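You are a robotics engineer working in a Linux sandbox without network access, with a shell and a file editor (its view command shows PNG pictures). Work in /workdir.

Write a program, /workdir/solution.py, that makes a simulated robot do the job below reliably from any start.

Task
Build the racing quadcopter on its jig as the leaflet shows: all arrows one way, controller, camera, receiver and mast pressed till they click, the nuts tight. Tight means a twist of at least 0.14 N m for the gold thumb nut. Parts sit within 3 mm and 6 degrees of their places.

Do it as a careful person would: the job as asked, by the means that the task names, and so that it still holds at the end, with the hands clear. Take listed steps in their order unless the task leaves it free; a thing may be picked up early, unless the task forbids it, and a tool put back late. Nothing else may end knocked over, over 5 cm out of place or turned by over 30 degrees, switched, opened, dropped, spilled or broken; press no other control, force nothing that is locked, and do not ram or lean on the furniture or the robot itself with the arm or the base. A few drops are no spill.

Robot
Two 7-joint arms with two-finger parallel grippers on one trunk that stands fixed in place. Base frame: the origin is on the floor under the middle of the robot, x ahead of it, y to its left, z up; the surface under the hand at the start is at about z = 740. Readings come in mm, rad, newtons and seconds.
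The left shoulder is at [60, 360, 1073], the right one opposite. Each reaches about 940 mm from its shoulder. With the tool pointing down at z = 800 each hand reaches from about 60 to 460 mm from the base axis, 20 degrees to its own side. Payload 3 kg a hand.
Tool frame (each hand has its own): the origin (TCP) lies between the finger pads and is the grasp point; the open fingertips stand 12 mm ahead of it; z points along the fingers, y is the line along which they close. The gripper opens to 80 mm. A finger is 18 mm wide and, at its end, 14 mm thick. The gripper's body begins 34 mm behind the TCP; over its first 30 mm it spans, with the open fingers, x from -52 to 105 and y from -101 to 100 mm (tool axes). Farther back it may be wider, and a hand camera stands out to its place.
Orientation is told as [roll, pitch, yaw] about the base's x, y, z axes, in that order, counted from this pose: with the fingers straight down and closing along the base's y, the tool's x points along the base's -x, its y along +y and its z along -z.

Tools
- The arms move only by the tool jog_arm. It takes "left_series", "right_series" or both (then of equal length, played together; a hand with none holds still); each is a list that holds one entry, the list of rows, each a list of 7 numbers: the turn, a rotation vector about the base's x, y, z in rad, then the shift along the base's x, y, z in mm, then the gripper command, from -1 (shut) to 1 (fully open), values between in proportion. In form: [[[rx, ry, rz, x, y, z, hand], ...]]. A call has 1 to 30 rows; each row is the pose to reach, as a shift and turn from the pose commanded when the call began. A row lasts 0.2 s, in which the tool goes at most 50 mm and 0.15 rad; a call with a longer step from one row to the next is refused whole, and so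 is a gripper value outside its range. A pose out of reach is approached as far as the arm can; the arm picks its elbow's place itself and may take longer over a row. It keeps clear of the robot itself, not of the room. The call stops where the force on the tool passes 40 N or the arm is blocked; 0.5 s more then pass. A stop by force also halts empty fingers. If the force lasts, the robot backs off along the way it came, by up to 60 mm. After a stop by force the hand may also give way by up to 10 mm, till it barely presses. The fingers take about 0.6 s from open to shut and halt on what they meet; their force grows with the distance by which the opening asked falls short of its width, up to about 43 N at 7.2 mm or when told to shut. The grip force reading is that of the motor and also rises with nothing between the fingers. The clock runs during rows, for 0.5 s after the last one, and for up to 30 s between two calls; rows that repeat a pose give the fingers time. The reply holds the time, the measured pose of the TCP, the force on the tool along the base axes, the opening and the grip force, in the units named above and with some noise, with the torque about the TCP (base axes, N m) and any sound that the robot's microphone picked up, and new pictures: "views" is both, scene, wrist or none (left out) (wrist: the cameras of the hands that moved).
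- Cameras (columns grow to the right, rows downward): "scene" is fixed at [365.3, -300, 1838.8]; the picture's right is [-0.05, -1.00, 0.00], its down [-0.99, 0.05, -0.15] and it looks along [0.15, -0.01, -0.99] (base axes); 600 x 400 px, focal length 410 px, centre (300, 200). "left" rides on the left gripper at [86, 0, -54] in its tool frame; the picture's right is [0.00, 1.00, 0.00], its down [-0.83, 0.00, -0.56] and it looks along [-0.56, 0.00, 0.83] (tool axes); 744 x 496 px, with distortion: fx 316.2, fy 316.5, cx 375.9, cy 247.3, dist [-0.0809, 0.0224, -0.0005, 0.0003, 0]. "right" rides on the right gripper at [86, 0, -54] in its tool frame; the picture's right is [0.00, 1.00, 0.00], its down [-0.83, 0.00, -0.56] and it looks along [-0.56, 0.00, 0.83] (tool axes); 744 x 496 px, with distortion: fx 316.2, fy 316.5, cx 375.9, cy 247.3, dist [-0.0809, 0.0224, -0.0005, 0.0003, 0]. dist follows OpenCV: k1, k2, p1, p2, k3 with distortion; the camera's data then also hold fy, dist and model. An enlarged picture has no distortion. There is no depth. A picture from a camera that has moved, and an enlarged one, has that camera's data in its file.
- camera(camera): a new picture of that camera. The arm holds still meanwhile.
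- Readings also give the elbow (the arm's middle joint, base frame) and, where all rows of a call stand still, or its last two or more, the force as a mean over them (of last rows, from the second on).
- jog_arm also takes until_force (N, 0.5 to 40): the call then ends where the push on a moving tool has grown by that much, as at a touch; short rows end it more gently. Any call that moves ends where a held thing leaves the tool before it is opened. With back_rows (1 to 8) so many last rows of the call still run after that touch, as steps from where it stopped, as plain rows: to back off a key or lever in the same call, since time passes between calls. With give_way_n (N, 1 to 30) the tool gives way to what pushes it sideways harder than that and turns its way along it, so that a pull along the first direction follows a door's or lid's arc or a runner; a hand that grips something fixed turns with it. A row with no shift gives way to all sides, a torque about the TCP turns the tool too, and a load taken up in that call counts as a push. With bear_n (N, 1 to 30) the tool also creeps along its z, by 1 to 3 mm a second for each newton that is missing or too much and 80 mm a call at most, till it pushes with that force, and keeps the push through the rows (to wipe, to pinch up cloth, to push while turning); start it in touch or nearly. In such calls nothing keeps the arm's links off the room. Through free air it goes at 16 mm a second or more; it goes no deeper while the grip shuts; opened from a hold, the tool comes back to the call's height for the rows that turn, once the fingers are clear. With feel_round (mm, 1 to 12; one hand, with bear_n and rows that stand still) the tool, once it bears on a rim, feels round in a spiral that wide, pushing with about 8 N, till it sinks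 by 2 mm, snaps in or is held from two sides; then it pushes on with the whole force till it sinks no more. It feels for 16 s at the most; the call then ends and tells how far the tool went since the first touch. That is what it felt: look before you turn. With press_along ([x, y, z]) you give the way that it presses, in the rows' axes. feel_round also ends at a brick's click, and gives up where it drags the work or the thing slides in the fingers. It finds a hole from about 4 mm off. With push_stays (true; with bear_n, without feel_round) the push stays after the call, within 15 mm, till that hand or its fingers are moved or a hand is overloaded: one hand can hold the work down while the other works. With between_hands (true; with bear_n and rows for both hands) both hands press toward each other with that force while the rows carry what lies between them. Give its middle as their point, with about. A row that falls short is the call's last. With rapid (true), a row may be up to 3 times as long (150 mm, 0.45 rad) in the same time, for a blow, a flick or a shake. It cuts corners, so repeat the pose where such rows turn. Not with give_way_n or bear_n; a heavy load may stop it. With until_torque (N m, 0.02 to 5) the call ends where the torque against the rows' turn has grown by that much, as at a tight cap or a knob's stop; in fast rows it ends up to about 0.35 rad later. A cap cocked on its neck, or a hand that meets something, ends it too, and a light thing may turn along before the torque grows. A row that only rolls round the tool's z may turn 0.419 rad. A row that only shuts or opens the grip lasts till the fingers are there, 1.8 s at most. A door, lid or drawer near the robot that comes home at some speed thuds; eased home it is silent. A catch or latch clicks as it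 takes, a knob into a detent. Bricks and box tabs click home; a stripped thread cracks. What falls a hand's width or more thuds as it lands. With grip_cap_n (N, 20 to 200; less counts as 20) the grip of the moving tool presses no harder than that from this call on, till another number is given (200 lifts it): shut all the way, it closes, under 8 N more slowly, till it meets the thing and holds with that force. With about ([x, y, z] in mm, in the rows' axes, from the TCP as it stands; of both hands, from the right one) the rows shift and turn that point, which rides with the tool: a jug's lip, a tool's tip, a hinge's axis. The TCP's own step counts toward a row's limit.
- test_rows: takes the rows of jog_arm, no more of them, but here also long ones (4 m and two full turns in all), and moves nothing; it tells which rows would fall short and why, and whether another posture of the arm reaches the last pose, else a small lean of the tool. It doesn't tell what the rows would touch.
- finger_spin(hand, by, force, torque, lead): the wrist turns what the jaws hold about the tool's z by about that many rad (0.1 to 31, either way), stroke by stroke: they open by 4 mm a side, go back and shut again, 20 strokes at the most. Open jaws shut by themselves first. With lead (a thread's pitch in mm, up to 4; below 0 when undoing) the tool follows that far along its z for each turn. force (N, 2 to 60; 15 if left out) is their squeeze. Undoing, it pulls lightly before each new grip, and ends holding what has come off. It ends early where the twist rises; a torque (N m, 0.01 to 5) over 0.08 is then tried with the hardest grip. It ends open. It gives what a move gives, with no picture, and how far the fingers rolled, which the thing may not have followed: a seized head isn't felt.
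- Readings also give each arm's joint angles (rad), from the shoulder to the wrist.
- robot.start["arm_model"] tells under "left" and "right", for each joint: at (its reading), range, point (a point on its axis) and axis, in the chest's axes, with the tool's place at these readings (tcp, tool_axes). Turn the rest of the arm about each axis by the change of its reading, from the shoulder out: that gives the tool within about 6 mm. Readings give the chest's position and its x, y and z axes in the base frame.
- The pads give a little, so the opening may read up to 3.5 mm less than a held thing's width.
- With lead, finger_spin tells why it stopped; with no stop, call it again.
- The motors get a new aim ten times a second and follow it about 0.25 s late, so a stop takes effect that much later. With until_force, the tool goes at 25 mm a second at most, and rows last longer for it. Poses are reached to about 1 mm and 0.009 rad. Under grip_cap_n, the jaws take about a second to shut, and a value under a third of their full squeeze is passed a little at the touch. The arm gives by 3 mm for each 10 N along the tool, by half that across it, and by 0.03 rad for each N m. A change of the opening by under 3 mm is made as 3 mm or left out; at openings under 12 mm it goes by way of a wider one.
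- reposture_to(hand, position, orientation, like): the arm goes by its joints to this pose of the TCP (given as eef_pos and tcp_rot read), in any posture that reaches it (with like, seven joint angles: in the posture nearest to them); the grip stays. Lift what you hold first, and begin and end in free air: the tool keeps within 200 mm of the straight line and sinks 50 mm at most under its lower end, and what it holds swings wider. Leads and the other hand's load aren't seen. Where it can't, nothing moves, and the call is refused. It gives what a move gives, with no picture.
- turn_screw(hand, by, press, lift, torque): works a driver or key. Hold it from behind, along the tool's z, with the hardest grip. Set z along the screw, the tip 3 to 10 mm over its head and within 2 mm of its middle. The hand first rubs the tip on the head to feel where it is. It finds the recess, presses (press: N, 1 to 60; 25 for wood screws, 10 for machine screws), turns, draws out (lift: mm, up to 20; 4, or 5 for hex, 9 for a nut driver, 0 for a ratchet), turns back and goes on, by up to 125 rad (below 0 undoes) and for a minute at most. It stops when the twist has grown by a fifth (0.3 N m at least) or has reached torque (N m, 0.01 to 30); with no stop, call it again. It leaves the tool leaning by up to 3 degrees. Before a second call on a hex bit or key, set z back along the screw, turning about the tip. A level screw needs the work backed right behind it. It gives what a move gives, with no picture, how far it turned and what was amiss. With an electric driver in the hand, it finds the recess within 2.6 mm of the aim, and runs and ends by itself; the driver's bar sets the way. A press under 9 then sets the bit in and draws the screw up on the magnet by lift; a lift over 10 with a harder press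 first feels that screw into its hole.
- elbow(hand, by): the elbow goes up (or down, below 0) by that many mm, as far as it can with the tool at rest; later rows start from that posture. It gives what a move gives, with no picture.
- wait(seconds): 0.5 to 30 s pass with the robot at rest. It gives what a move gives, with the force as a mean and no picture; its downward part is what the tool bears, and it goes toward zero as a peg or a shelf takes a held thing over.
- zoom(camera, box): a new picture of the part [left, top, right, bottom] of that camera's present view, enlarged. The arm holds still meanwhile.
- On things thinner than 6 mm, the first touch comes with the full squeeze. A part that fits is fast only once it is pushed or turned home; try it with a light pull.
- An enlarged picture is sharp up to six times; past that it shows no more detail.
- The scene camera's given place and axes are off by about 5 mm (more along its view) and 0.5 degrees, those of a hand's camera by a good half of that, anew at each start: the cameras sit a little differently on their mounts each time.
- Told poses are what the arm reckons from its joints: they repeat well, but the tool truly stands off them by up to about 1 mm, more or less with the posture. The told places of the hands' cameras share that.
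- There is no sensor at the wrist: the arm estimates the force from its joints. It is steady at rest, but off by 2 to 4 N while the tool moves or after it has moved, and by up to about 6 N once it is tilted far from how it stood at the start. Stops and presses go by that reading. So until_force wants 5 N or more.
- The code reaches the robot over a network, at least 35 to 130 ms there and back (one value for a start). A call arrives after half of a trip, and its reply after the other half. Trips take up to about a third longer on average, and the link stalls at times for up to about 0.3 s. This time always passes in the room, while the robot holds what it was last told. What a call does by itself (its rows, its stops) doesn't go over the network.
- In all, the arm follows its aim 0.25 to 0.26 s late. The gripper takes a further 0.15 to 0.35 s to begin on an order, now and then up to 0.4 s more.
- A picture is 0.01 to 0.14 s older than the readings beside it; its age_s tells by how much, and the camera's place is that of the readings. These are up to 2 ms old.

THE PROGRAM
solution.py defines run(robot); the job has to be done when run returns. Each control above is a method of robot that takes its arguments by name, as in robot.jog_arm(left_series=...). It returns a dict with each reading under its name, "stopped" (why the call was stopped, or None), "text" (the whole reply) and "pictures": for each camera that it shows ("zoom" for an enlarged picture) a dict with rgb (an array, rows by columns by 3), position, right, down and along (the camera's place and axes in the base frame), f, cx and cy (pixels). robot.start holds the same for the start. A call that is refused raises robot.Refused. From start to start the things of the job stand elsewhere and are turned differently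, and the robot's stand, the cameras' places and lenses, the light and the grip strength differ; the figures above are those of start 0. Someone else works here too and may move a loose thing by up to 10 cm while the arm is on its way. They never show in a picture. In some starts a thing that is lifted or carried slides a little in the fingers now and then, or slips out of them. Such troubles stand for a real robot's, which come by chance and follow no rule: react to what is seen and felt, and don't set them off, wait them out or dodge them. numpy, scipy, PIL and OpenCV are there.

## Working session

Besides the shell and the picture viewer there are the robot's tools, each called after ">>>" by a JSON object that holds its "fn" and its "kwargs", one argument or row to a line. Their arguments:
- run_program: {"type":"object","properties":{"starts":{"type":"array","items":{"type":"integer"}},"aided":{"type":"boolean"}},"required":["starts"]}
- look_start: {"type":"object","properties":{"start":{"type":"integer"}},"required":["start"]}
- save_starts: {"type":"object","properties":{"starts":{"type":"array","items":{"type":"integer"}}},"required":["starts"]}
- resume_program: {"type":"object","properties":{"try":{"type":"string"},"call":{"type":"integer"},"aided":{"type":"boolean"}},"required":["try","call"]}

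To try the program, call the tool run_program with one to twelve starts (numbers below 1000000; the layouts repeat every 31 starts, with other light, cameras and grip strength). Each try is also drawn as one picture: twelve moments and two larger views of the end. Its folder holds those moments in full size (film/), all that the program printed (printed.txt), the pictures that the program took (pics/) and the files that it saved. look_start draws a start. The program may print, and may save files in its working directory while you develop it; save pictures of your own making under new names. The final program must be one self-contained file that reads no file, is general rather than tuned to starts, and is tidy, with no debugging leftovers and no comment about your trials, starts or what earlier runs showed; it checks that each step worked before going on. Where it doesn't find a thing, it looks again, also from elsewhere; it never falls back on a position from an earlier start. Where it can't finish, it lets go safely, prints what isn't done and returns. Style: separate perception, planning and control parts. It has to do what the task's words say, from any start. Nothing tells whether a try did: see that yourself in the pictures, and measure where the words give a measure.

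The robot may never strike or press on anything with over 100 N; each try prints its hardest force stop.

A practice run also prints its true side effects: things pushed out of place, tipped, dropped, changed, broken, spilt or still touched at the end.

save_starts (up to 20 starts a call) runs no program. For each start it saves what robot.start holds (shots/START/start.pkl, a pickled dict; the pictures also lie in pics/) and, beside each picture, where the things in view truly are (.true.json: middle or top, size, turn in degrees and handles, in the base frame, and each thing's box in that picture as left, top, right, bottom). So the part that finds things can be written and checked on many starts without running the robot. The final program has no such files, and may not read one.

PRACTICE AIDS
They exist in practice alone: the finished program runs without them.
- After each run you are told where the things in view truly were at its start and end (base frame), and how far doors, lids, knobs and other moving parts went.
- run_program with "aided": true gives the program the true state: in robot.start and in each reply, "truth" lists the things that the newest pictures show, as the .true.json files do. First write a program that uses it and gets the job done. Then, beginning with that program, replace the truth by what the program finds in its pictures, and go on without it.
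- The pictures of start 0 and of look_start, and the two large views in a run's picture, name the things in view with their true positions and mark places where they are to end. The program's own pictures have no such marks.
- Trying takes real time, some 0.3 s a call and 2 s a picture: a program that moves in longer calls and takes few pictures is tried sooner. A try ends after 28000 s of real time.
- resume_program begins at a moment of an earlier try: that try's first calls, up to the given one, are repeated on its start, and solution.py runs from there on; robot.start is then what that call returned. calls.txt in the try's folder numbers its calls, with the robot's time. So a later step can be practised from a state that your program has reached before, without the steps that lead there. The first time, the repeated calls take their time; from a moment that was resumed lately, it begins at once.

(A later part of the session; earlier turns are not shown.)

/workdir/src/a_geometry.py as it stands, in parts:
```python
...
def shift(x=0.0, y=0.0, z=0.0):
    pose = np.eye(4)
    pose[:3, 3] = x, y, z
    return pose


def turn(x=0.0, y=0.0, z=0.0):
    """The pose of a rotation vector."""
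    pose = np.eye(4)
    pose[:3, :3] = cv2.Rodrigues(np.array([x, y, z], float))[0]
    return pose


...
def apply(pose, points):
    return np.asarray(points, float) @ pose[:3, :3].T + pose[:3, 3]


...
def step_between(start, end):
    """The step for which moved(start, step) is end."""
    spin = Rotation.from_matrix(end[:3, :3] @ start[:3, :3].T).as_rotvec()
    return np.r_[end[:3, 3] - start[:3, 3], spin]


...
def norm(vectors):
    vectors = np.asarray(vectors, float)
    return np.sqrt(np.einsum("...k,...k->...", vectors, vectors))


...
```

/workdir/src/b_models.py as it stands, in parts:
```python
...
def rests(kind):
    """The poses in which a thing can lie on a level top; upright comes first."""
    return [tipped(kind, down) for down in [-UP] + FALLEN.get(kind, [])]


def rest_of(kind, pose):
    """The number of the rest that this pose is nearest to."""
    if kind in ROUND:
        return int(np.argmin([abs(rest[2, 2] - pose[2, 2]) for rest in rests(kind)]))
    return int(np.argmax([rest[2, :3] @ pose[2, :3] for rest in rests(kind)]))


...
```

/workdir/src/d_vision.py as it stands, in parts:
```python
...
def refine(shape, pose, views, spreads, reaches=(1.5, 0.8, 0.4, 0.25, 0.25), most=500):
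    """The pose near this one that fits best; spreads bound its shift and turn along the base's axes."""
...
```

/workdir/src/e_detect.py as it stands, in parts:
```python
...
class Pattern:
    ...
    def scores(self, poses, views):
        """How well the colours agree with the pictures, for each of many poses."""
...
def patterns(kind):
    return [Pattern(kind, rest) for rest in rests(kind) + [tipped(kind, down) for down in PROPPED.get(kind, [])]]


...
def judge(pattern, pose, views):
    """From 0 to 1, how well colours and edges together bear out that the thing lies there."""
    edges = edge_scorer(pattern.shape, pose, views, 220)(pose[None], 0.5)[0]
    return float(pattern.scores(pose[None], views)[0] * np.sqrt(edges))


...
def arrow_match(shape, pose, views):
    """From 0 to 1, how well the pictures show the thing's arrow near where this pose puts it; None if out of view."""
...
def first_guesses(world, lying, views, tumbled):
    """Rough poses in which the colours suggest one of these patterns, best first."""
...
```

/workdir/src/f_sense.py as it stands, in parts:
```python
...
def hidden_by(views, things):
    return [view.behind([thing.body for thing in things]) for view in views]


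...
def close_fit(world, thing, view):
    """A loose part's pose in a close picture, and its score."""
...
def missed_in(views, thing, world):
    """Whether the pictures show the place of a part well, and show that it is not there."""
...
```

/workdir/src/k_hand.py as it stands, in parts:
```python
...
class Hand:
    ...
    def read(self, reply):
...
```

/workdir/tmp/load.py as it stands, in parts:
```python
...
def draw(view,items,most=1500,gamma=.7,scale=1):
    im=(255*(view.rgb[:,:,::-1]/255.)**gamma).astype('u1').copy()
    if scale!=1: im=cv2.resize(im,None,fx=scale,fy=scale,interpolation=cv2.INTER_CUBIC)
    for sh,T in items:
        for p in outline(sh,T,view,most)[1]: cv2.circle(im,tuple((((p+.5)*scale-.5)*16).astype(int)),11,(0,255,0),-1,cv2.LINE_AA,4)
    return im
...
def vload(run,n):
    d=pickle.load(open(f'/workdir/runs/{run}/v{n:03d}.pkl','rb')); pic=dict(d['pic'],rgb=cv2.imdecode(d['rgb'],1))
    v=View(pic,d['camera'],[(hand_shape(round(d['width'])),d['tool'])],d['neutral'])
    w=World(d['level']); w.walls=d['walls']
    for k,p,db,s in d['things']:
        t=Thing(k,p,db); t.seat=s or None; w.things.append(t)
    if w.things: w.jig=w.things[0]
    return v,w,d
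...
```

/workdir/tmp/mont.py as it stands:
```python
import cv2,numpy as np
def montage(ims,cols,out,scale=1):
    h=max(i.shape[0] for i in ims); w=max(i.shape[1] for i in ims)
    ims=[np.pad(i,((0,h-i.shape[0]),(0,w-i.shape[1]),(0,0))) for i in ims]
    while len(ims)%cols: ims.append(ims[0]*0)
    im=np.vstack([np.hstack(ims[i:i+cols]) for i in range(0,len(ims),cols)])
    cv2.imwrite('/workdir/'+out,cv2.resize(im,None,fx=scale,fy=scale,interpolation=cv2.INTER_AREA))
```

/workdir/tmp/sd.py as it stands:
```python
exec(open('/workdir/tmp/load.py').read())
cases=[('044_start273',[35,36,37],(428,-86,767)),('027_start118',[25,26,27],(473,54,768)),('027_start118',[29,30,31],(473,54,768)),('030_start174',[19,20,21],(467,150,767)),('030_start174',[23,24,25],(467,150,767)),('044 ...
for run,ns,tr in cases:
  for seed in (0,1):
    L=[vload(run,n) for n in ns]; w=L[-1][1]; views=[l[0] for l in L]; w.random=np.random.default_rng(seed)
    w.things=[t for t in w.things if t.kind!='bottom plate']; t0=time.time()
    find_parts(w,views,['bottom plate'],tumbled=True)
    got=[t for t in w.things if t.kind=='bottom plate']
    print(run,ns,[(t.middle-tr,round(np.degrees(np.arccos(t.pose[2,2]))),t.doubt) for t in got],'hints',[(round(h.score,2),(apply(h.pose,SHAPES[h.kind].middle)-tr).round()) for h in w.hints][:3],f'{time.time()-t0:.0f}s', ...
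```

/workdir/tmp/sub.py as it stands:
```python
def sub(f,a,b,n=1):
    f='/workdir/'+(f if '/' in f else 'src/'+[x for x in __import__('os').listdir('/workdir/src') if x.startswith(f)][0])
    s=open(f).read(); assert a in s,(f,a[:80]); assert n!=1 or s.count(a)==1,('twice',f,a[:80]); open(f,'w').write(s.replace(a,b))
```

```bash
cd /workdir && export OMP_NUM_THREADS=1 && cat > tmp/sd2.py <<'E'
exec(open('/workdir/tmp/load.py').read())
cases=[('044_start273',[35,36,37],41),('027_start118',[25,26,27],35),('027_start118',[29,30,31],35),('030_start174',[19,20,21],29),('030_start174',[23,24,25],29)]
K='bottom plate'; sh=SHAPES[K]; ims=[]
for run,ns,nt in cases:
    L=[vload(run,n) for n in ns]; w=L[-1][1]; views=[l[0] for l in L]
    T=[t for t in vload(run,nt)[1].things if t.kind==K][0].pose
    w.things=[t for t in w.things if t.kind!=K]
    views=hidden_by(views,[t for t in w.things if t.kind=='leaflet' or 'plate' in t.kind and not t.seat])
    T=refine(sh,T,views,[2,2,2,.02,.02,.05],(2.5,1.5,1),200).pose
    r=rest_of(K,T); print(run,ns,'rest',r,apply(T,sh.middle))
    for i in (0,1,r):
        p=patterns(K)[i]
        print('  pat',i,'col',p.scores(T[None],views),[p.scores(T[None],[v])[0].round(2) for v in views],'judge',round(judge(p,T,views),2))
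    p=patterns(K)[r]
    for tumbled in (True,):
        gs=first_guesses(w,[p],views,tumbled)
        print('  guesses',[(round(float(g.score),2),(apply(g.pose,sh.middle)-apply(T,sh.middle)).round().tolist(),round(np.degrees(norm(step_between(g.pose,T)[3:])))) for g in gs[:12]])
    ims+=[cv2.resize(draw(v,[(sh,T)],300),(620,414)) for v in views]
cv2.imwrite('tmp/o.png',np.vstack([np.hstack(ims[i:i+3]) for i in range(0,len(ims),3)][:5:2]+[np.hstack(ims[3:6])]))
E
python3 tmp/sd2.py
```

```text
044_start273 [35, 36, 37] rest 3 [427.95 -85.89 767.19]
  pat 0 col [0.72] [np.float64(0.62), np.float64(0.72), np.float64(0.75)] judge 0.5
  pat 1 col [0.62] [np.float64(0.48), np.float64(0.65), np.float64(0.66)] judge 0.43
  pat 3 col [0.62] [np.float64(0.48), np.float64(0.65), np.float64(0.66)] judge 0.43
  guesses [(0.84, [124.0, 273.0, -0.0], 165), (0.73, [38.0, 3.0, -0.0], 171), (0.69, [34.0, 5.0, -0.0], 171), (0.68, [1.0, -15.0, -0.0], 4)]
027_start118 [25, 26, 27] rest 3 [472.57  53.52 768.74]
  pat 0 col [0.43] [np.float64(0.4), np.float64(0.49), np.float64(0.42)] judge 0.33
  pat 1 col [0.64] [np.float64(0.56), np.float64(0.69), np.float64(0.61)] judge 0.49
  pat 3 col [0.64] [np.float64(0.56), np.float64(0.69), np.float64(0.61)] judge 0.49
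  guesses [(0.67, [3.0, 2.0, -3.0], 5), (0.65, [12.0, -58.0, -3.0], 171), (0.63, [-29.0, -19.0, -3.0], 13)]
027_start118 [29, 30, 31] rest 3 [472.97  54.33 769.76]
  pat 0 col [0.59] [np.float64(0.59), np.float64(0.34), np.float64(0.34)] judge 0.41
  pat 1 col [0.49] [np.float64(0.49), np.float64(0.34), np.float64(0.34)] judge 0.34
  pat 3 col [0.49] [np.float64(0.49), np.float64(0.34), np.float64(0.34)] judge 0.34
  guesses [(0.79, [78.0, -20.0, -1.0], 158), (0.76, [-42.0, -89.0, -4.0], 81), (0.68, [68.0, 49.0, -1.0], 133)]
030_start174 [19, 20, 21] rest 3 [467.11 149.63 764.99]
  pat 0 col [0.75] [np.float64(0.76), np.float64(0.69), np.float64(0.73)] judge 0.53
  pat 1 col [0.7] [np.float64(0.75), np.float64(0.62), np.float64(0.66)] judge 0.5
  pat 3 col [0.7] [np.float64(0.75), np.float64(0.62), np.float64(0.66)] judge 0.5
  guesses [(0.69, [11.0, -41.0, 5.0], 179), (0.68, [74.0, -8.0, 5.0], 156), (0.68, [9.0, -39.0, 2.0], 170), (0.67, [228.0, 167.0, 2.0], 134), (0.63, [295.0, 262.0, 5.0], 151), (0.6, [180.0, 226.0, 8.0], 127), (0.59, [159.0, 293.0, 2.0], 101)]
030_start174 [23, 24, 25] rest 3 [467.67 150.01 765.84]
  pat 0 col [0.64] [np.float64(0.55), np.float64(0.5), np.float64(0.67)] judge 0.45
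  pat 1 col [0.64] [np.float64(0.64), np.float64(0.45), np.float64(0.69)] judge 0.45
  pat 3 col [0.64] [np.float64(0.64), np.float64(0.45), np.float64(0.69)] judge 0.45
  guesses [(0.72, [95.0, -47.0, 4.0], 121), (0.68, [-2.0, -8.0, 1.0], 7), (0.67, [12.0, -75.0, 13.0], 84), (0.65, [40.0, -49.0, 4.0], 75)]
```

View /workdir/tmp/o.png

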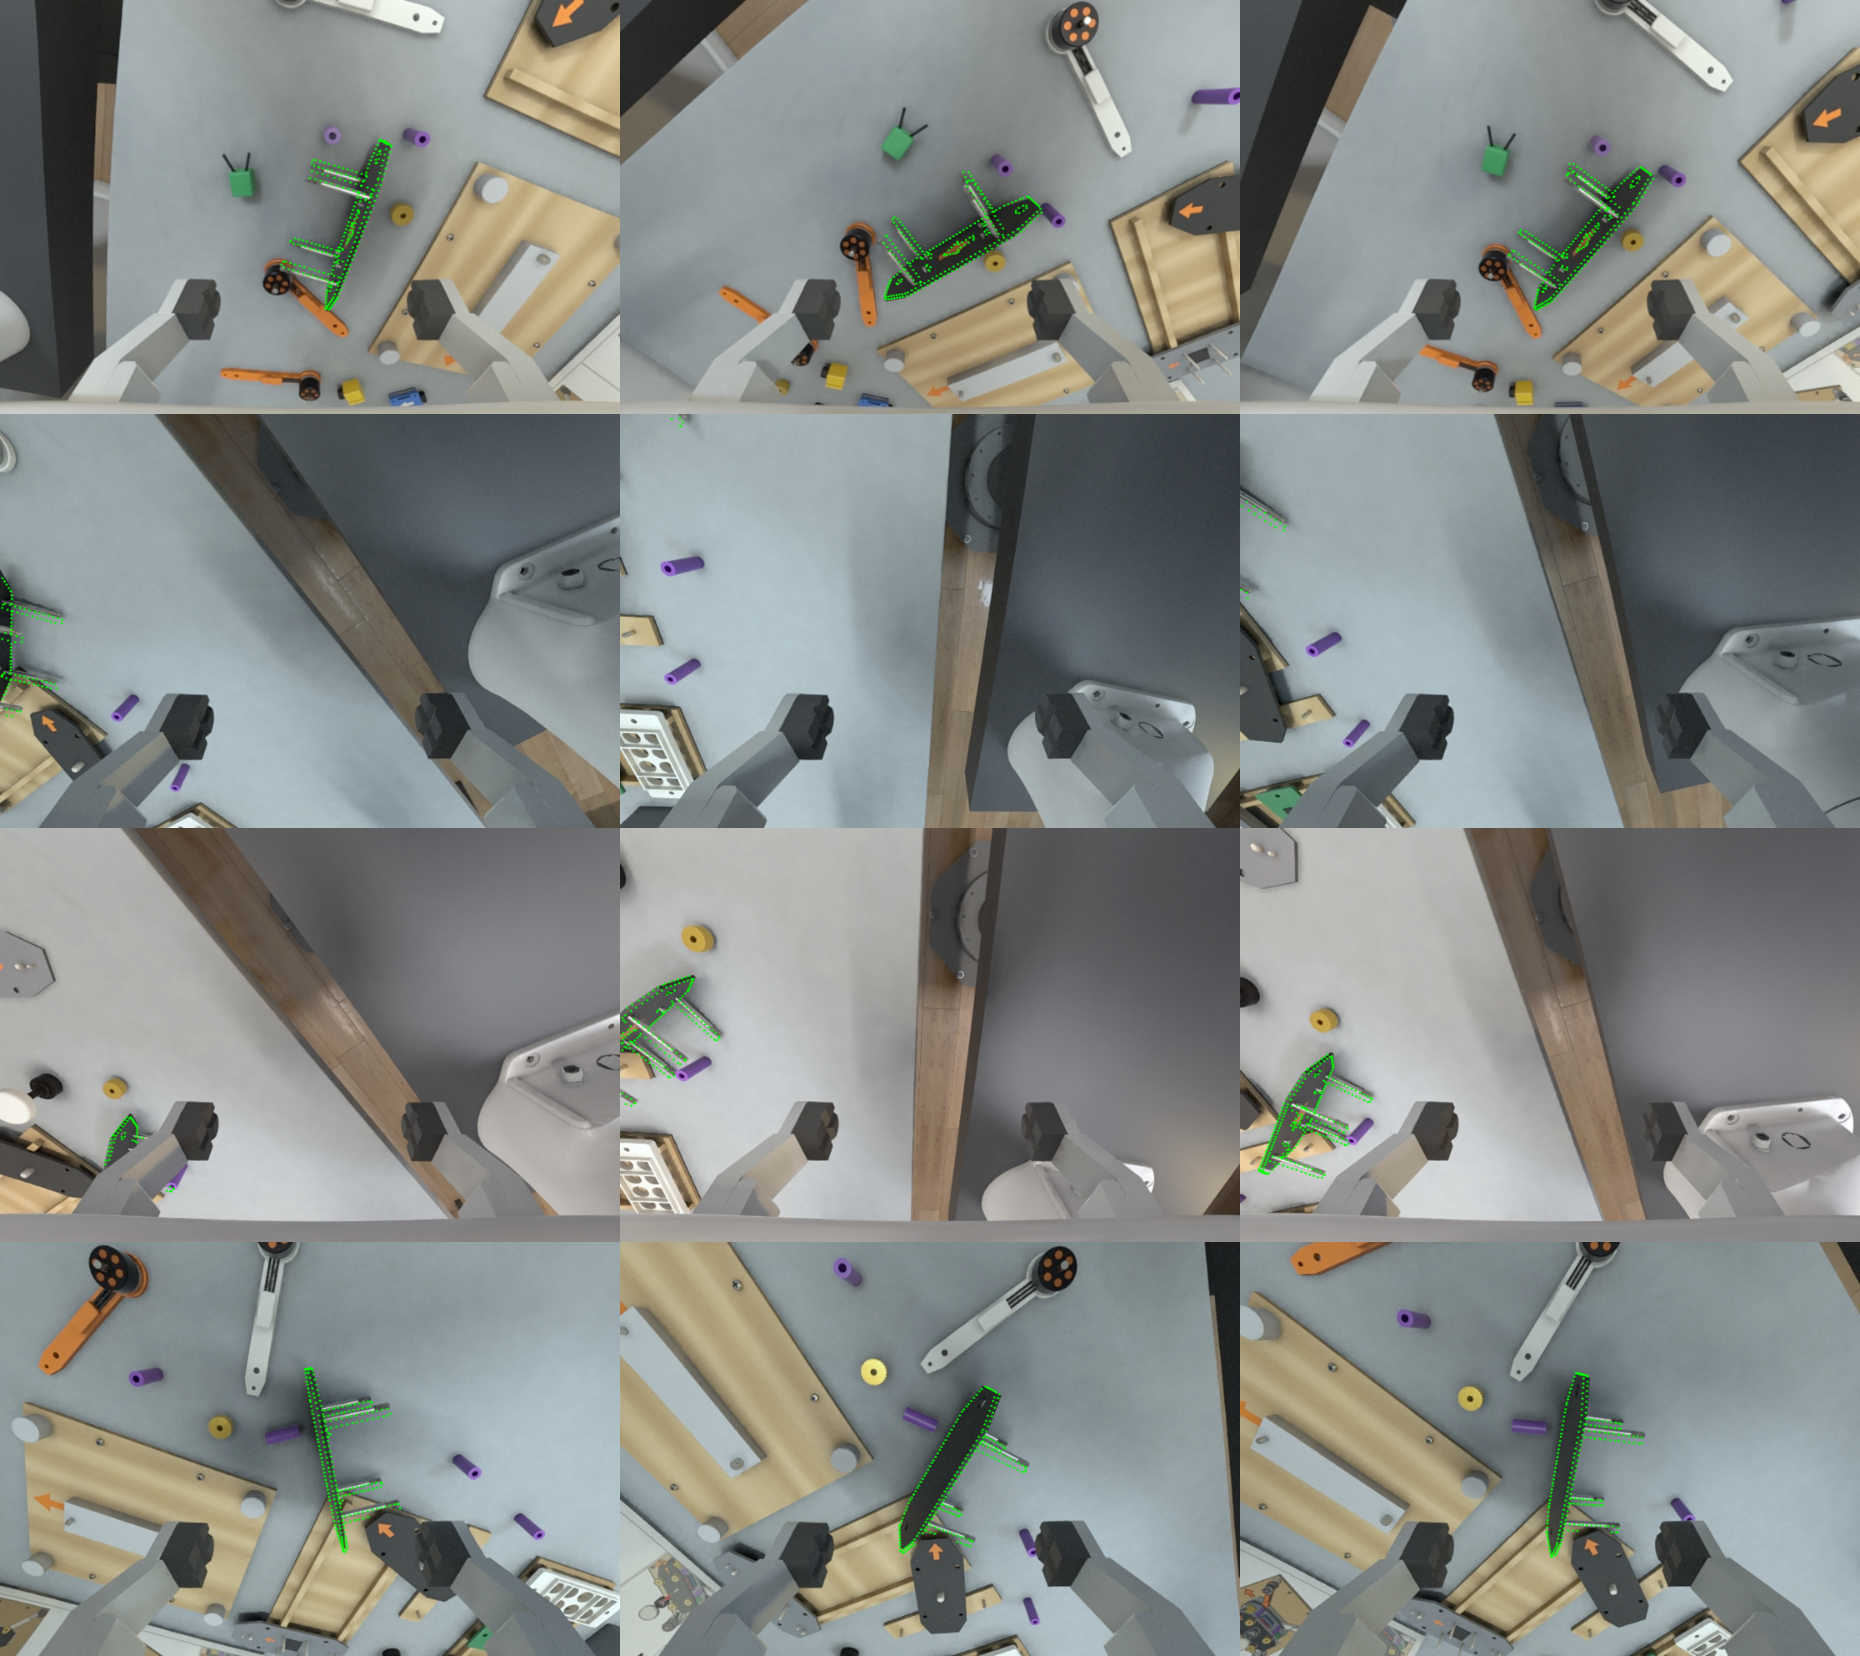

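```bash
cd /workdir/tmp && export OMP_NUM_THREADS=1 && python3 - <<'E'
from sub import sub
sub('e_','''        if "plate" in kind and abs(rest[2, 2]) < 0.3:  # a plate that stands on its edge is told by its face
            rest = rests(kind)[1]
''','''        on_edge = "plate" in kind and abs(rest[2, 2]) < 0.3  # then it is told by its face, which shows foreshortened
        rest = rests(kind)[1] if on_edge else rest
''')
sub('e_','''        self.groups = (member[:, None]''','''        self.points[:, 1] *= np.where(self.wanted, 0.6, 1.7) if on_edge else 1
        self.groups = (member[:, None]''')
E
cd ..; sed -i "s/('027_start118',\[29,30,31\],[^)]*)\+,//" tmp/sd.py tmp/sd2.py; sed -i "s/('027_start118',\[29,30,31\],35),//; s/\[:5:2\]+\[np.hstack(ims\[3:6\])\]//" tmp/sd2.py; grep -n cases= tmp/sd.py tmp/sd2.py; python3 tmp/sd2.py; python3 tmp/sd.py
```

```text
tmp/sd.py:2:cases=[('044_start273',[35,36,37],(428,-86,767)),('027_start118',[25,26,27],(473,54,768)),('030_start174',[19,20,21],(467,150,767)),('030_start174',[23,24,25],(467,150,767)),('044_start273',[45,46,47],(465,127,777))]
tmp/sd2.py:2:cases=[('044_start273',[35,36,37],41),('027_start118',[25,26,27],35),('030_start174',[19,20,21],29),('030_start174',[23,24,25],29)]
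044_start273 [35, 36, 37] rest 3 [427.95 -85.89 767.19]
  pat 0 col [0.72] [np.float64(0.62), np.float64(0.72), np.float64(0.75)] judge 0.5
  pat 1 col [0.62] [np.float64(0.48), np.float64(0.65), np.float64(0.66)] judge 0.43
  pat 3 col [0.71] [np.float64(0.68), np.float64(0.69), np.float64(0.72)] judge 0.49
  guesses [(0.88, [43.0, -0.0, 6.0], 179), (0.86, [42.0, 4.0, 6.0], 177), (0.81, [39.0, 14.0, -0.0], 176), (0.68, [287.0, 175.0, 3.0], 162)]
027_start118 [25, 26, 27] rest 3 [472.57  53.52 768.74]
  pat 0 col [0.43] [np.float64(0.4), np.float64(0.49), np.float64(0.42)] judge 0.33
  pat 1 col [0.64] [np.float64(0.56), np.float64(0.69), np.float64(0.61)] judge 0.49
  pat 3 col [0.8] [np.float64(0.73), np.float64(0.82), np.float64(0.77)] judge 0.61
  guesses [(0.74, [1.0, -6.0, -3.0], 7), (0.74, [16.0, -46.0, 6.0], 179), (0.67, [-4.0, -14.0, -3.0], 5)]
030_start174 [19, 20, 21] rest 3 [467.11 149.63 764.99]
  pat 0 col [0.75] [np.float64(0.76), np.float64(0.69), np.float64(0.73)] judge 0.53
  pat 1 col [0.7] [np.float64(0.75), np.float64(0.62), np.float64(0.66)] judge 0.5
  pat 3 col [0.83] [np.float64(0.82), np.float64(0.83), np.float64(0.75)] judge 0.59
  guesses [(0.86, [10.0, -40.0, 8.0], 179), (0.85, [32.0, -21.0, 23.0], 177), (0.77, [4.0, 5.0, 5.0], 6), (0.69, [275.0, 312.0, 2.0], 6), (0.64, [148.0, 283.0, 2.0], 101), (0.51, [266.0, 240.0, 5.0], 1), (0.43, [165.0, 288.0, 2.0], 13)]
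030_start174 [23, 24, 25] rest 3 [467.67 150.01 765.84]
  pat 0 col [0.64] [np.float64(0.55), np.float64(0.5), np.float64(0.67)] judge 0.45
  pat 1 col [0.64] [np.float64(0.64), np.float64(0.45), np.float64(0.69)] judge 0.45
  pat 3 col [0.86] [np.float64(0.81), np.float64(0.79), np.float64(0.85)] judge 0.61
  guesses [(0.86, [14.0, -54.0, 1.0], 171), (0.85, [-1.0, -59.0, 7.0], 172), (0.85, [4.0, -53.0, 1.0], 173), (0.83, [4.0, -123.0, 34.0], 66)]
044_start273 [35, 36, 37] [(array([0.38, 0.83, 1.15]), 91, 1.5)] hints [] 4s
044_start273 [35, 36, 37] [] hints [(0.41, array([48.,  5.,  4.])), (0.51, array([-3.,  3.,  6.]))] 8s
027_start118 [25, 26, 27] [(array([-0.47,  0.87, -1.86]), 95, 1.5)] hints [] 3s
027_start118 [25, 26, 27] [(array([-0.47,  0.85, -1.86]), 95, 1.5)] hints [] 3s
030_start174 [19, 20, 21] [(array([-0.36,  0.23, -0.48]), 95, 1.5)] hints [(0.49, array([ 29., -39.,   3.]))] 7s
030_start174 [19, 20, 21] [(array([-0.73,  0.62,  3.  ]), 95, 1.5)] hints [] 3s
030_start174 [23, 24, 25] [(array([-2.68, -0.9 ,  1.07]), 96, 1.5)] hints [] 2s
030_start174 [23, 24, 25] [(array([-0.67, -0.38, -0.22]), 95, 1.5)] hints [] 2s
044_start273 [45, 46, 47] [(array([-0.34,  0.11, -0.29]), 8, 1.5)] hints [] 1s
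044_start273 [45, 46, 47] [(array([-0.32,  0.15, -0.35]), 8, 1.5)] hints [] 1s
```

```bash
cd /workdir && grep -n "TWINS\|FLIPS\|right_way_round" src/*.py | cut -c1-170; sed -n 121,239p src/f_sense.py
```

```text
src/e_detect.py:11:FLIPS = {kind: [shift(z=height) @ turn(x=np.pi)] for kind, height in (("camera", 24), ("receiver", 16), ("nut", 12))}
src/e_detect.py:12:TWINS = {  # the turns, in a thing's own frame, after which its outline is much the same
src/e_detect.py:13:    "jig": [turn(z=np.pi)], "camera": FLIPS["camera"],
src/e_detect.py:210:def right_way_round(pattern, pose, views, spreads, reaches):
src/e_detect.py:213:    twins = [pose @ twin for twin in TWINS.get(pattern.kind, [])]
src/e_detect.py:239:        fit = right_way_round(pattern, refine(shape, rough, views, bounds, reaches, 200).pose, views, bounds, reaches)
src/e_detect.py:359:    pose = right_way_round(pattern, refine(shape, pose, views, bounds, (3, 2, 1.5), 300).pose, views, bounds, (2, 1.5))
src/f_sense.py:154:            pose = right_way_round(pattern, pose, [view], [1, 1, 0.3, 0.01, 0.01, 0.05], (1, 0.6, 0.3))
src/f_sense.py:157:    fits = [fit_from(thing.pose @ flip) for flip in [np.eye(4)] + FLIPS.get(thing.kind, [])]
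src/f_sense.py:211:    off = step_between(home, right_way_round(patterns(seat.kind)[0], fit.pose, [view], bounds, reaches))
def resting_fit(world, thing, pose, view):
    """The fit of a loose part from about this pose, flat on what lies under it if that suits the picture."""
    kind, shape = thing.kind, thing.shape
    spins = 0 if kind in ROUND and pose[2, 2] > 0.9 else (0.11, max(0.02, 1.2 / shape.radius))
    rough = best_step(shape, pose, [view], grid((6, 1.2), (6, 1.2), 0, 0, 0, spins), 0.7)[0]
    fits = [refine(shape, start, [view], [3, 3, 2.5, 0.1, 0.1, 0.1], reaches, 300)
            for start, reaches in ((rough, (1.5, 1, 0.6, 0.4, 0.3)), (pose, (5, 3, 2, 1.2, 0.7, 0.4, 0.3)))]
    best = max(fits, key=lambda fit: fit.score)
    under = world.heights(apply(best.pose, part_points(kind))[:, :2], 0, [
        other for other in world.others(thing) if other.low[2] < lowest(shape, best.pose) + 1
        and other.kind != "leaflet" and (other.kind not in KIT or thing.lies_on(other))])
    flats = [refine(shape, laid_flat(kind, best.pose, level, view.eye), [view], [2, 2, 0.15, 0.001, 0.001, 0.1],
                    (1.5, 0.8, 0.4, 0.3), 300)
             for level in {world.level, *np.percentile(under, (30, 80), method="nearest")}]
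    flat_fit = max(flats, key=lambda fit: fit.score)
    log("  close", kind, round(best.score, 2), round(flat_fit.score, 2), round(tilt_of(best.pose) / DEG, 1))  #dev
    return max(flat_fit, best._replace(score=0.88 * best.score), key=lambda fit: fit.score)


def squared_rests(kind, pose, level):
    """A box-like part in all its rests on that level, with its sides in the places that they have in this pose."""
    x, y, _ = min(pose[:3, :3].T, key=lambda axis: abs(axis[2]))
    middle, body = apply(pose, SHAPES[kind].solids[0].middle), SHAPES[kind].solids[0].middle
    return [flat(*middle[:2], level, np.arctan2(y, x) + k * np.pi / 2) @ shift(*-apply(rest, body)[:2]) @ rest
            for rest in rests(kind) for k in range(4)]


def close_fit(world, thing, view):
    """A loose part's pose in a close picture, and its score."""
    def fit_from(start):
        pose, score = resting_fit(world, thing, start, view)
        pattern = patterns(thing.kind)[rest_of(thing.kind, pose)]
        if thing.kind not in BOXES:
            pose = right_way_round(pattern, pose, [view], [1, 1, 0.3, 0.01, 0.01, 0.05], (1, 0.6, 0.3))
        return Found(thing.kind, pose, score * min(1.0, pattern.scores(pose[None], [view])[0] / 0.5) ** 0.5)

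    fits = [fit_from(thing.pose @ flip) for flip in [np.eye(4)] + FLIPS.get(thing.kind, [])]
    best = max(fits, key=lambda fit: fit.score)
    if thing.kind in BOXES and 0.35 < best.score < 0.85:
        fits += map(fit_from, squared_rests(thing.kind, best.pose, max(world.level, thing.low[2])))
    return max(fits, key=lambda fit: fit.score)[1:]


def held_fit(view, tool, load):
    """The load with its pose in the fingers as the picture shows it, and a score. It may have slid."""
    def evidence(pose, score):  # a pose that hides much of the part has less to show for it
        return (score - 0.35) * len(outline(shape, pose, view, 500)[0])

    shape, view = load.thing.shape, view.within(tool)
    thin = 0.03 if "plate" in load.thing.kind else 0.006
    best = refine(shape, load.hold, [view], [1.0, 0.3, 0.25, thin, 0.012, 0.008], (1.5, 0.8, 0.4, 0.25, 0.2))
    slides = grid((12, 1), 0, (8, 1), 0, (0.36, max(0.03, 1 / shape.radius)), 0)
    roughs = [best_step(shape, load.hold, [view], slides, 0.5)]
    if load.pinch.axis is None and load.thing.kind not in ROUND:  # it may also have spun about the pin that is held
        pin_at, slides = shift(*load.pinch.point), grid((3, 1.5), (1.5, 1.5), (4.5, 1.5), 0, (0.15, 0.03), 0)
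        roughs += [best_step(shape, load.hold @ pin_at @ turn(z=spin) @ inverse(pin_at), [view], slides, 0.5)
                   for spin in np.arange(-36, 37, 2) * DEG]
    rough = max(roughs, key=lambda entry: evidence(*entry))[0]
    slid = refine(shape, rough, [view], [2, 0.5, 2, 0.03, 0.06, 0.02], (1.5, 1, 0.6, 0.4, 0.25, 0.2))
    log("  held", load.thing.kind, round(best.score, 2), step_between(load.hold, best.pose) * [1, 1, 1, 57, 57, 57], round(slid.score, 2), step_between(load.hold, slid.pose) * [1, 1, 1, 57, 57, 57])  #dev
    best = slid if evidence(*slid) > evidence(best.pose, best.score + 0.07) else best
    return load._replace(hold=best.pose), best.score


@functools.lru_cache(maxsize=2)
def build_shape(filled):
    """The jig with parts on these seats, as one shape. The motor arms' ends have too much play to go by."""
    members = [(SHAPES["jig"], np.eye(4))] + [(SHAPES[SEATS[k].kind], SEATS[k].pose) for k in filled]
    return Shape([(None, apply(pose, solid.corners)) for shape, pose in members for solid in shape.solids],
                 [(None, apply(pose, mark)) for shape, pose in members for _, mark in shape.marks],
                 trusted=lambda points: (points[:, 2] < 20.7) | (np.abs(points[:, 1]) < 30))


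def build_fit(world, view):
    """The jig's pose as this picture shows the jig and what is built on it."""
    shape = build_shape(tuple(k for k, seat in enumerate(SEATS) if world.occupant(seat)))
    rough = best_step(shape, world.jig.pose, [view], grid((2.5, 0.5), (2.5, 0.5), 0, 0, 0, 0), 0.25, 2500)[0]
    near, far = (refine(shape, start, [view], [1, 1, 0.25, 0.001, 0.001, 0.005], (*wide, 0.8, 0.5, 0.3, 0.25), 2500)
                 for start, wide in ((world.jig.pose, [1.5]), (rough, [])))
    fit = far if far.score > near.score + 0.02 else near
    log("  build", round(fit.score, 2), step_between(world.jig.pose, fit.pose) * [1, 1, 1, 57, 57, 57])  #dev
    return fit


def is_seated(world, seat, view):
    """Whether the picture shows a part on this seat, the right way round."""
    shape = SHAPES[seat.kind]
    home = build_fit(world, view.behind([(shape, world.jig.pose @ seat.pose)])).pose @ seat.pose
    bounds, reaches = [1.5, 1.5, 0.7, 0.02, 0.02, 0.04], (1.2, 0.7, 0.4, 0.3)
    fit = refine(shape, home, [view], bounds, (2,) + reaches)
    off = step_between(home, right_way_round(patterns(seat.kind)[0], fit.pose, [view], bounds, reaches))
    log("  seated?", seat.kind, round(fit.score, 2), off * [1, 1, 1, 57, 57, 57])  #dev
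    arrow_seen = shape.marks[0][0] is None or (arrow_match(shape, fit.pose, [view]) or 0) > 0.5
    turned = norm(off[3:5 if seat.kind in ROUND else 6])
    return arrow_seen and fit.score > 0.45 and norm(off[:3]) < 2.5 and turned < 5 * DEG


def missed_in(views, thing, world):
    """Whether the pictures show the place of a part well, and show that it is not there."""
    tall = [other for other in world.others(thing, world.jig)
            if other.high[2] > thing.high[2] and other.shape.radius > 50]
    views = best_views(thing.shape, thing.pose, hidden_by(views, tall), 3)
    points = apply(thing.pose, thing.shape.points)
    if not views or max(view.sees(points).mean() for view in views) < 0.8:
        return False
    poses = stepped(thing.shape, thing.pose, grid((3, 1.5), (3, 1.5), 0, 0, 0, 0))
    return patterns(thing.kind)[rest_of(thing.kind, thing.pose)].scores(poses, views).max() < 0.55


def knocked_off(views, thing, world):
    """Whether the pictures show enough of a part's seat, and show that it no longer sits there."""
    over = [other for other in world.others(thing)
            if other.kind in KIT and (not other.seat or other.low[2] > thing.low[2] + 1)]
    views = best_views(thing.shape, thing.pose, hidden_by(views, over)) if views else []
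    if not any(view.sees(apply(thing.pose, thing.shape.points)).mean() > 0.3 for view in views):
        return False
    pose, score = refine(thing.shape, thing.pose, views, [1.5, 1.5, 0.5, 0.01, 0.01, 0.02], (2, 1.2, 0.8), 200)
    log("  on seat?", thing.kind, round(score, 2), round(judge(patterns(thing.kind)[0], pose, views), 2))  #dev
    return score < 0.42 and judge(patterns(thing.kind)[0], pose, views) < 0.3
```

```bash
cd /workdir/tmp && export OMP_NUM_THREADS=1 && python3 - <<'E'
from sub import sub
sub('e_','''        on_edge = "plate" in kind and abs(rest[2, 2]) < 0.3  # then it is told by its face, which shows foreshortened
        rest = rests(kind)[1] if on_edge else rest
''','''        self.on_edge = "plate" in kind and abs(rest[2, 2]) < 0.3  # it is then told by its face, seen foreshortened
        rest = rests(kind)[1] if self.on_edge else rest
''')
sub('e_','''0.6, 1.7) if on_edge else 1''','''0.6, 1.7) if self.on_edge else 1''')
sub('e_','''    twins = [refine(shape, twin, views, spreads, reaches, 200).pose for twin in twins if abs''','''    if pattern.on_edge:  # its studs may point to either side
        twins += [other @ shift(z=3) @ turn(x=np.pi) for other in [pose] + twins]
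    twins = [refine(shape, twin, views, spreads, reaches, 200).pose for twin in twins if abs''')
E
cd ..; sed -i 's/for seed in (0,1)/for seed in (0,1,2)/' tmp/sd.py; python3 tmp/sd.py
cat > tmp/sd3.py <<'E'
exec(open('/workdir/tmp/load.py').read())
K='bottom plate'; sh=SHAPES[K]
for run,n in [('044_start273',40),('027_start118',34),('030_start174',28)]:
    v,w,d=vload(run,n); T=[t for t in vload(run,n+1)[1].things if t.kind==K][0].pose; P=[t for t in w.things if t.kind==K][0]
    for name,tw in (('as found',None),('true',np.eye(4)),('z twin',shift(5)@turn(z=np.pi)),('other side',shift(z=3)@turn(x=np.pi))):
        if tw is not None: P.put(T@tw,1.5)
        pose,s=close_fit(w,P,v); print(run,name,round(s,2),step_between(T,pose)*[1,1,1,57,57,57],'mid',apply(pose,sh.middle)-apply(T,sh.middle), 'arrow',arrow_match(sh,pose,[v]), 'missed', missed_in([v],P,w))
E
python3 tmp/sd3.py
```

```text
044_start273 [35, 36, 37] [(array([0.38, 0.83, 1.15]), 91, 1.5)] hints [] 6s
044_start273 [35, 36, 37] [(array([-1.17,  0.64,  3.84]), 90, 1.5)] hints [] 5s
044_start273 [35, 36, 37] [] hints [(0.51, array([-1.,  0.,  2.])), (0.53, array([ 0.,  1., -0.]))] 9s
027_start118 [25, 26, 27] [(array([-0.47,  0.87, -1.86]), 95, 1.5)] hints [] 4s
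027_start118 [25, 26, 27] [(array([-0.47,  0.85, -1.86]), 95, 1.5)] hints [] 4s
027_start118 [25, 26, 27] [(array([-0.49,  0.83, -1.86]), 95, 1.5)] hints [] 4s
030_start174 [19, 20, 21] [(array([ 0.3 , -0.41, -0.06]), 95, 1.5)] hints [] 5s
030_start174 [19, 20, 21] [(array([-0.73,  0.62,  3.  ]), 95, 1.5)] hints [] 4s
030_start174 [19, 20, 21] [(array([ 1.14, -0.38,  0.27]), 94, 1.5)] hints [] 4s
030_start174 [23, 24, 25] [(array([-2.68, -0.9 ,  1.07]), 96, 1.5)] hints [] 3s
030_start174 [23, 24, 25] [(array([-0.67, -0.38, -0.22]), 95, 1.5)] hints [] 3s
030_start174 [23, 24, 25] [(array([-0.66, -0.38, -0.22]), 95, 1.5)] hints [] 3s
044_start273 [45, 46, 47] [(array([-0.34,  0.11, -0.29]), 8, 1.5)] hints [] 1s
044_start273 [45, 46, 47] [(array([-0.32,  0.15, -0.35]), 8, 1.5)] hints [] 1s
044_start273 [45, 46, 47] [(array([-0.21,  0.28, -0.75]), 8, 1.5)] hints [] 1s
044_start273 as found 0.83 [   0.36   -4.98   -0.03 -177.99  -10.24  -16.61] mid [0.06 0.06 0.12] arrow 0.9085817469447094 missed False
044_start273 true 0.62 [  -2.34   -5.68   -0.43    9.98 -178.74    0.33] mid [49.73 -2.76  4.57] arrow 0.6780044899911476 missed False
044_start273 z twin 0.83 [   0.36   -4.98   -0.03 -177.99  -10.24  -16.61] mid [0.06 0.05 0.12] arrow 0.9085825453096956 missed False
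044_start273 other side 0.54 [  -2.11   -6.63   -0.5    10.01 -178.7     0.34] mid [49.96 -3.7   4.47] arrow 0.6746677395259136 missed False
027_start118 as found 0.75 [ -4.24  -2.6   -0.26 -94.58 150.68 -19.81] mid [-0.06  0.07  0.06] arrow 0.8979309611547297 missed False
027_start118 true 0.59 [ -6.18  -0.27  -0.62 150.92  95.49  10.74] mid [ 21.36 -44.45   5.26] arrow 0.6583431613897639 missed False
027_start118 z twin 0.75 [ -4.25  -2.59  -0.25 -94.58 150.68 -19.81] mid [-0.06  0.08  0.07] arrow 0.8978940937106811 missed False
027_start118 other side 0.55 [-4.52 -2.32 -0.09 -0.21 -0.15 -0.08] mid [-4.48 -2.31 -0.21] arrow 0.6717507871604936 missed False
030_start174 as found 0.83 [  -4.27   -2.5     0.28  106.53 -142.87   16.16] mid [-0.14  0.58  0.32] arrow 0.898556681887674 missed False
030_start174 true 0.64 [-4.71 -2.36  0.46  0.    0.11 -0.56] mid [-4.53 -2.19  0.5 ] arrow 0.6596068752394286 missed False
030_start174 z twin 0.83 [  -4.27   -2.51    0.28  106.53 -142.87   16.16] mid [-0.14  0.58  0.32] arrow 0.8985334363459887 missed False
030_start174 other side 0.54 [-4.68 -2.44  0.42 -0.61 -0.1  -0.85] mid [-4.39 -2.2   0.18] arrow 0.674876362229763 missed False
```

```bash
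cd /workdir/tmp && export OMP_NUM_THREADS=1 && python3 - <<'E'
from sub import sub
sub('e_','''    if pattern.on_edge:  # its studs may point to either side
''','''    if pattern.on_edge and len(views) > 1:  # it takes several views to tell to which side its studs point
''')
E
cd ..; python3 tmp/sd3.py; cat tmp/det.py | head -40
```

```text
044_start273 as found 0.83 [   0.36   -4.98   -0.03 -177.99  -10.24  -16.61] mid [0.06 0.06 0.12] arrow 0.9085817469447094 missed False
044_start273 true 0.62 [ 0.36 -5.01 -0.04  0.01  0.33 -0.15] mid [ 0.34 -4.94  0.11] arrow 0.6885160324944309 missed False
044_start273 z twin 0.83 [   0.36   -4.98   -0.03 -177.99  -10.24  -16.61] mid [0.06 0.05 0.12] arrow 0.9085825453096956 missed False
044_start273 other side 0.54 [  -2.11   -6.63   -0.5    10.01 -178.7     0.34] mid [49.96 -3.7   4.47] arrow 0.6746677395259136 missed False
027_start118 as found 0.75 [ -4.24  -2.6   -0.26 -94.58 150.68 -19.81] mid [-0.06  0.07  0.06] arrow 0.8979309611547297 missed False
027_start118 true 0.59 [-4.35 -2.6  -0.25 -0.04 -0.06 -0.01] mid [-4.34 -2.6  -0.28] arrow 0.6668649028529605 missed False
027_start118 z twin 0.75 [ -4.25  -2.59  -0.25 -94.58 150.68 -19.81] mid [-0.06  0.08  0.07] arrow 0.8978940937106811 missed False
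027_start118 other side 0.55 [ -6.64   1.06   0.01 150.31  95.02  10.64] mid [ 20.84 -43.1    6.24] arrow 0.6667430234270918 missed False
030_start174 as found 0.83 [  -4.27   -2.5     0.28  106.53 -142.87   16.16] mid [-0.14  0.58  0.32] arrow 0.898556681887674 missed False
030_start174 true 0.64 [-4.71 -2.36  0.46  0.    0.11 -0.56] mid [-4.53 -2.19  0.5 ] arrow 0.6596068752394286 missed False
030_start174 z twin 0.83 [  -4.27   -2.51    0.28  106.53 -142.87   16.16] mid [-0.14  0.58  0.32] arrow 0.8985334363459887 missed False
030_start174 other side 0.54 [ -6.78  -0.69  -0.03 143.28 106.72   0.04] mid [ 24.37 -42.51   4.93] arrow 0.650769511734817 missed False
src=open('/workdir/tmp/sv.py').read(); exec(src[:src.index("if __name__")])
KIT={"bottom plate":1,"top plate":1,"deck plate":1,"rack":1,"peg strip":1,"orange arm":2,"white arm":2,"power board":1,"controller":1,"receiver":1,"camera":1,"mast":1,"standoff":4,"nut":4}
ims=[];cl=[]
for s in map(int,sys.argv[1:]):
    vs,truth=views_of(s); t0=time.time(); known=[]; print('==',s)
    for kind,n in (('jig',1),('leaflet',2)):
        t=time.time(); fs=find(kind,n,vs,740,known,loose=False) if kind=='jig' else find_leaflets(vs,known[0].pose)
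        print(kind,[(f.pose[:3,3].round(0).tolist(),round(yaw_of(f.pose)/DEG),round(f.score,2)) for f in fs],round(time.time()-t,1)); known+=fs[:n]
        if kind=='leaflet':
            vs=[v.behind([(SHAPES[kind],f.pose) for f in fs[:n]]) for v in vs]
    print(find_table_edge(vs,known[0].pose,-np.pi/2),find_table_edge(vs,known[0].pose,0))
    for kind,n in KIT.items():
        t=time.time(); fs=find(kind,n,vs,740,known,poses=slice(0,3 if kind in('camera','standoff') else 1),within=lambda p:200<p[0]<1050 and -750<p[1]<known[0].pose[1,3]+620,loose=kind not in('rack','peg strip')); txt=''
        if kind=='rack': fs=[slid_home(f,vs,np.array(ALONG),80) for f in fs]
        for f in fs:
            m=apply(f.pose,SHAPES[kind].middle); tr=[x for x in truth if NAMES[x['name']]==kind]; x=min(tr,key=lambda x:norm(m-x['centre'])) if tr else None
            if x and norm(m-x['centre'])<4 and f.score>.6 and (kind in ROUND or abs(wrap(yaw_of(f.pose)-x['yaw']*DEG))<.1) or kind=='nut' and f.score>.6: continue
            if x and norm(m-x['centre'])<15: txt+=f" [{f.score:.2f} d={norm(m-x['centre']):.1f}"+(f" y{wrap(yaw_of(f.pose)-x['yaw']*DEG)/DEG:.0f}" if kind not in ROUND else '')+f" t{tilt_of(f.pose)/DEG:.0f}/{x['tilt']}]"
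            else: txt+=f" ({f.score:.2f} {m.round(0)})"
        print(' ',kind,txt,end='') if txt or len(fs)<n else 0; known+=fs[:n]
        if 'plate' in kind:
            vs=[v.behind([(SHAPES[kind],f.pose) for f in fs[:n]]) for v in vs]
    from types import SimpleNamespace as NS
    pl=np.mgrid[1100:150:-4,750:-850:-4].reshape(2,-1).T; h=clutter_heights(vs,[NS(shape=SHAPES[f.kind],pose=f.pose) for f in known],pl,740).reshape(238,-1); cl.append(np.where(np.isnan(h)[...,None],[90,0,0],(h[...,None]>0)*(55+2*h[...,None])).astype('u1'))
    print('total',round(time.time()-t0,1)); ims+=[draw(vs[k],[(SHAPES[f.kind],f.pose) for f in known],300) for k in (1,2)]
montage(cl,4,'tmp/m.png')
```

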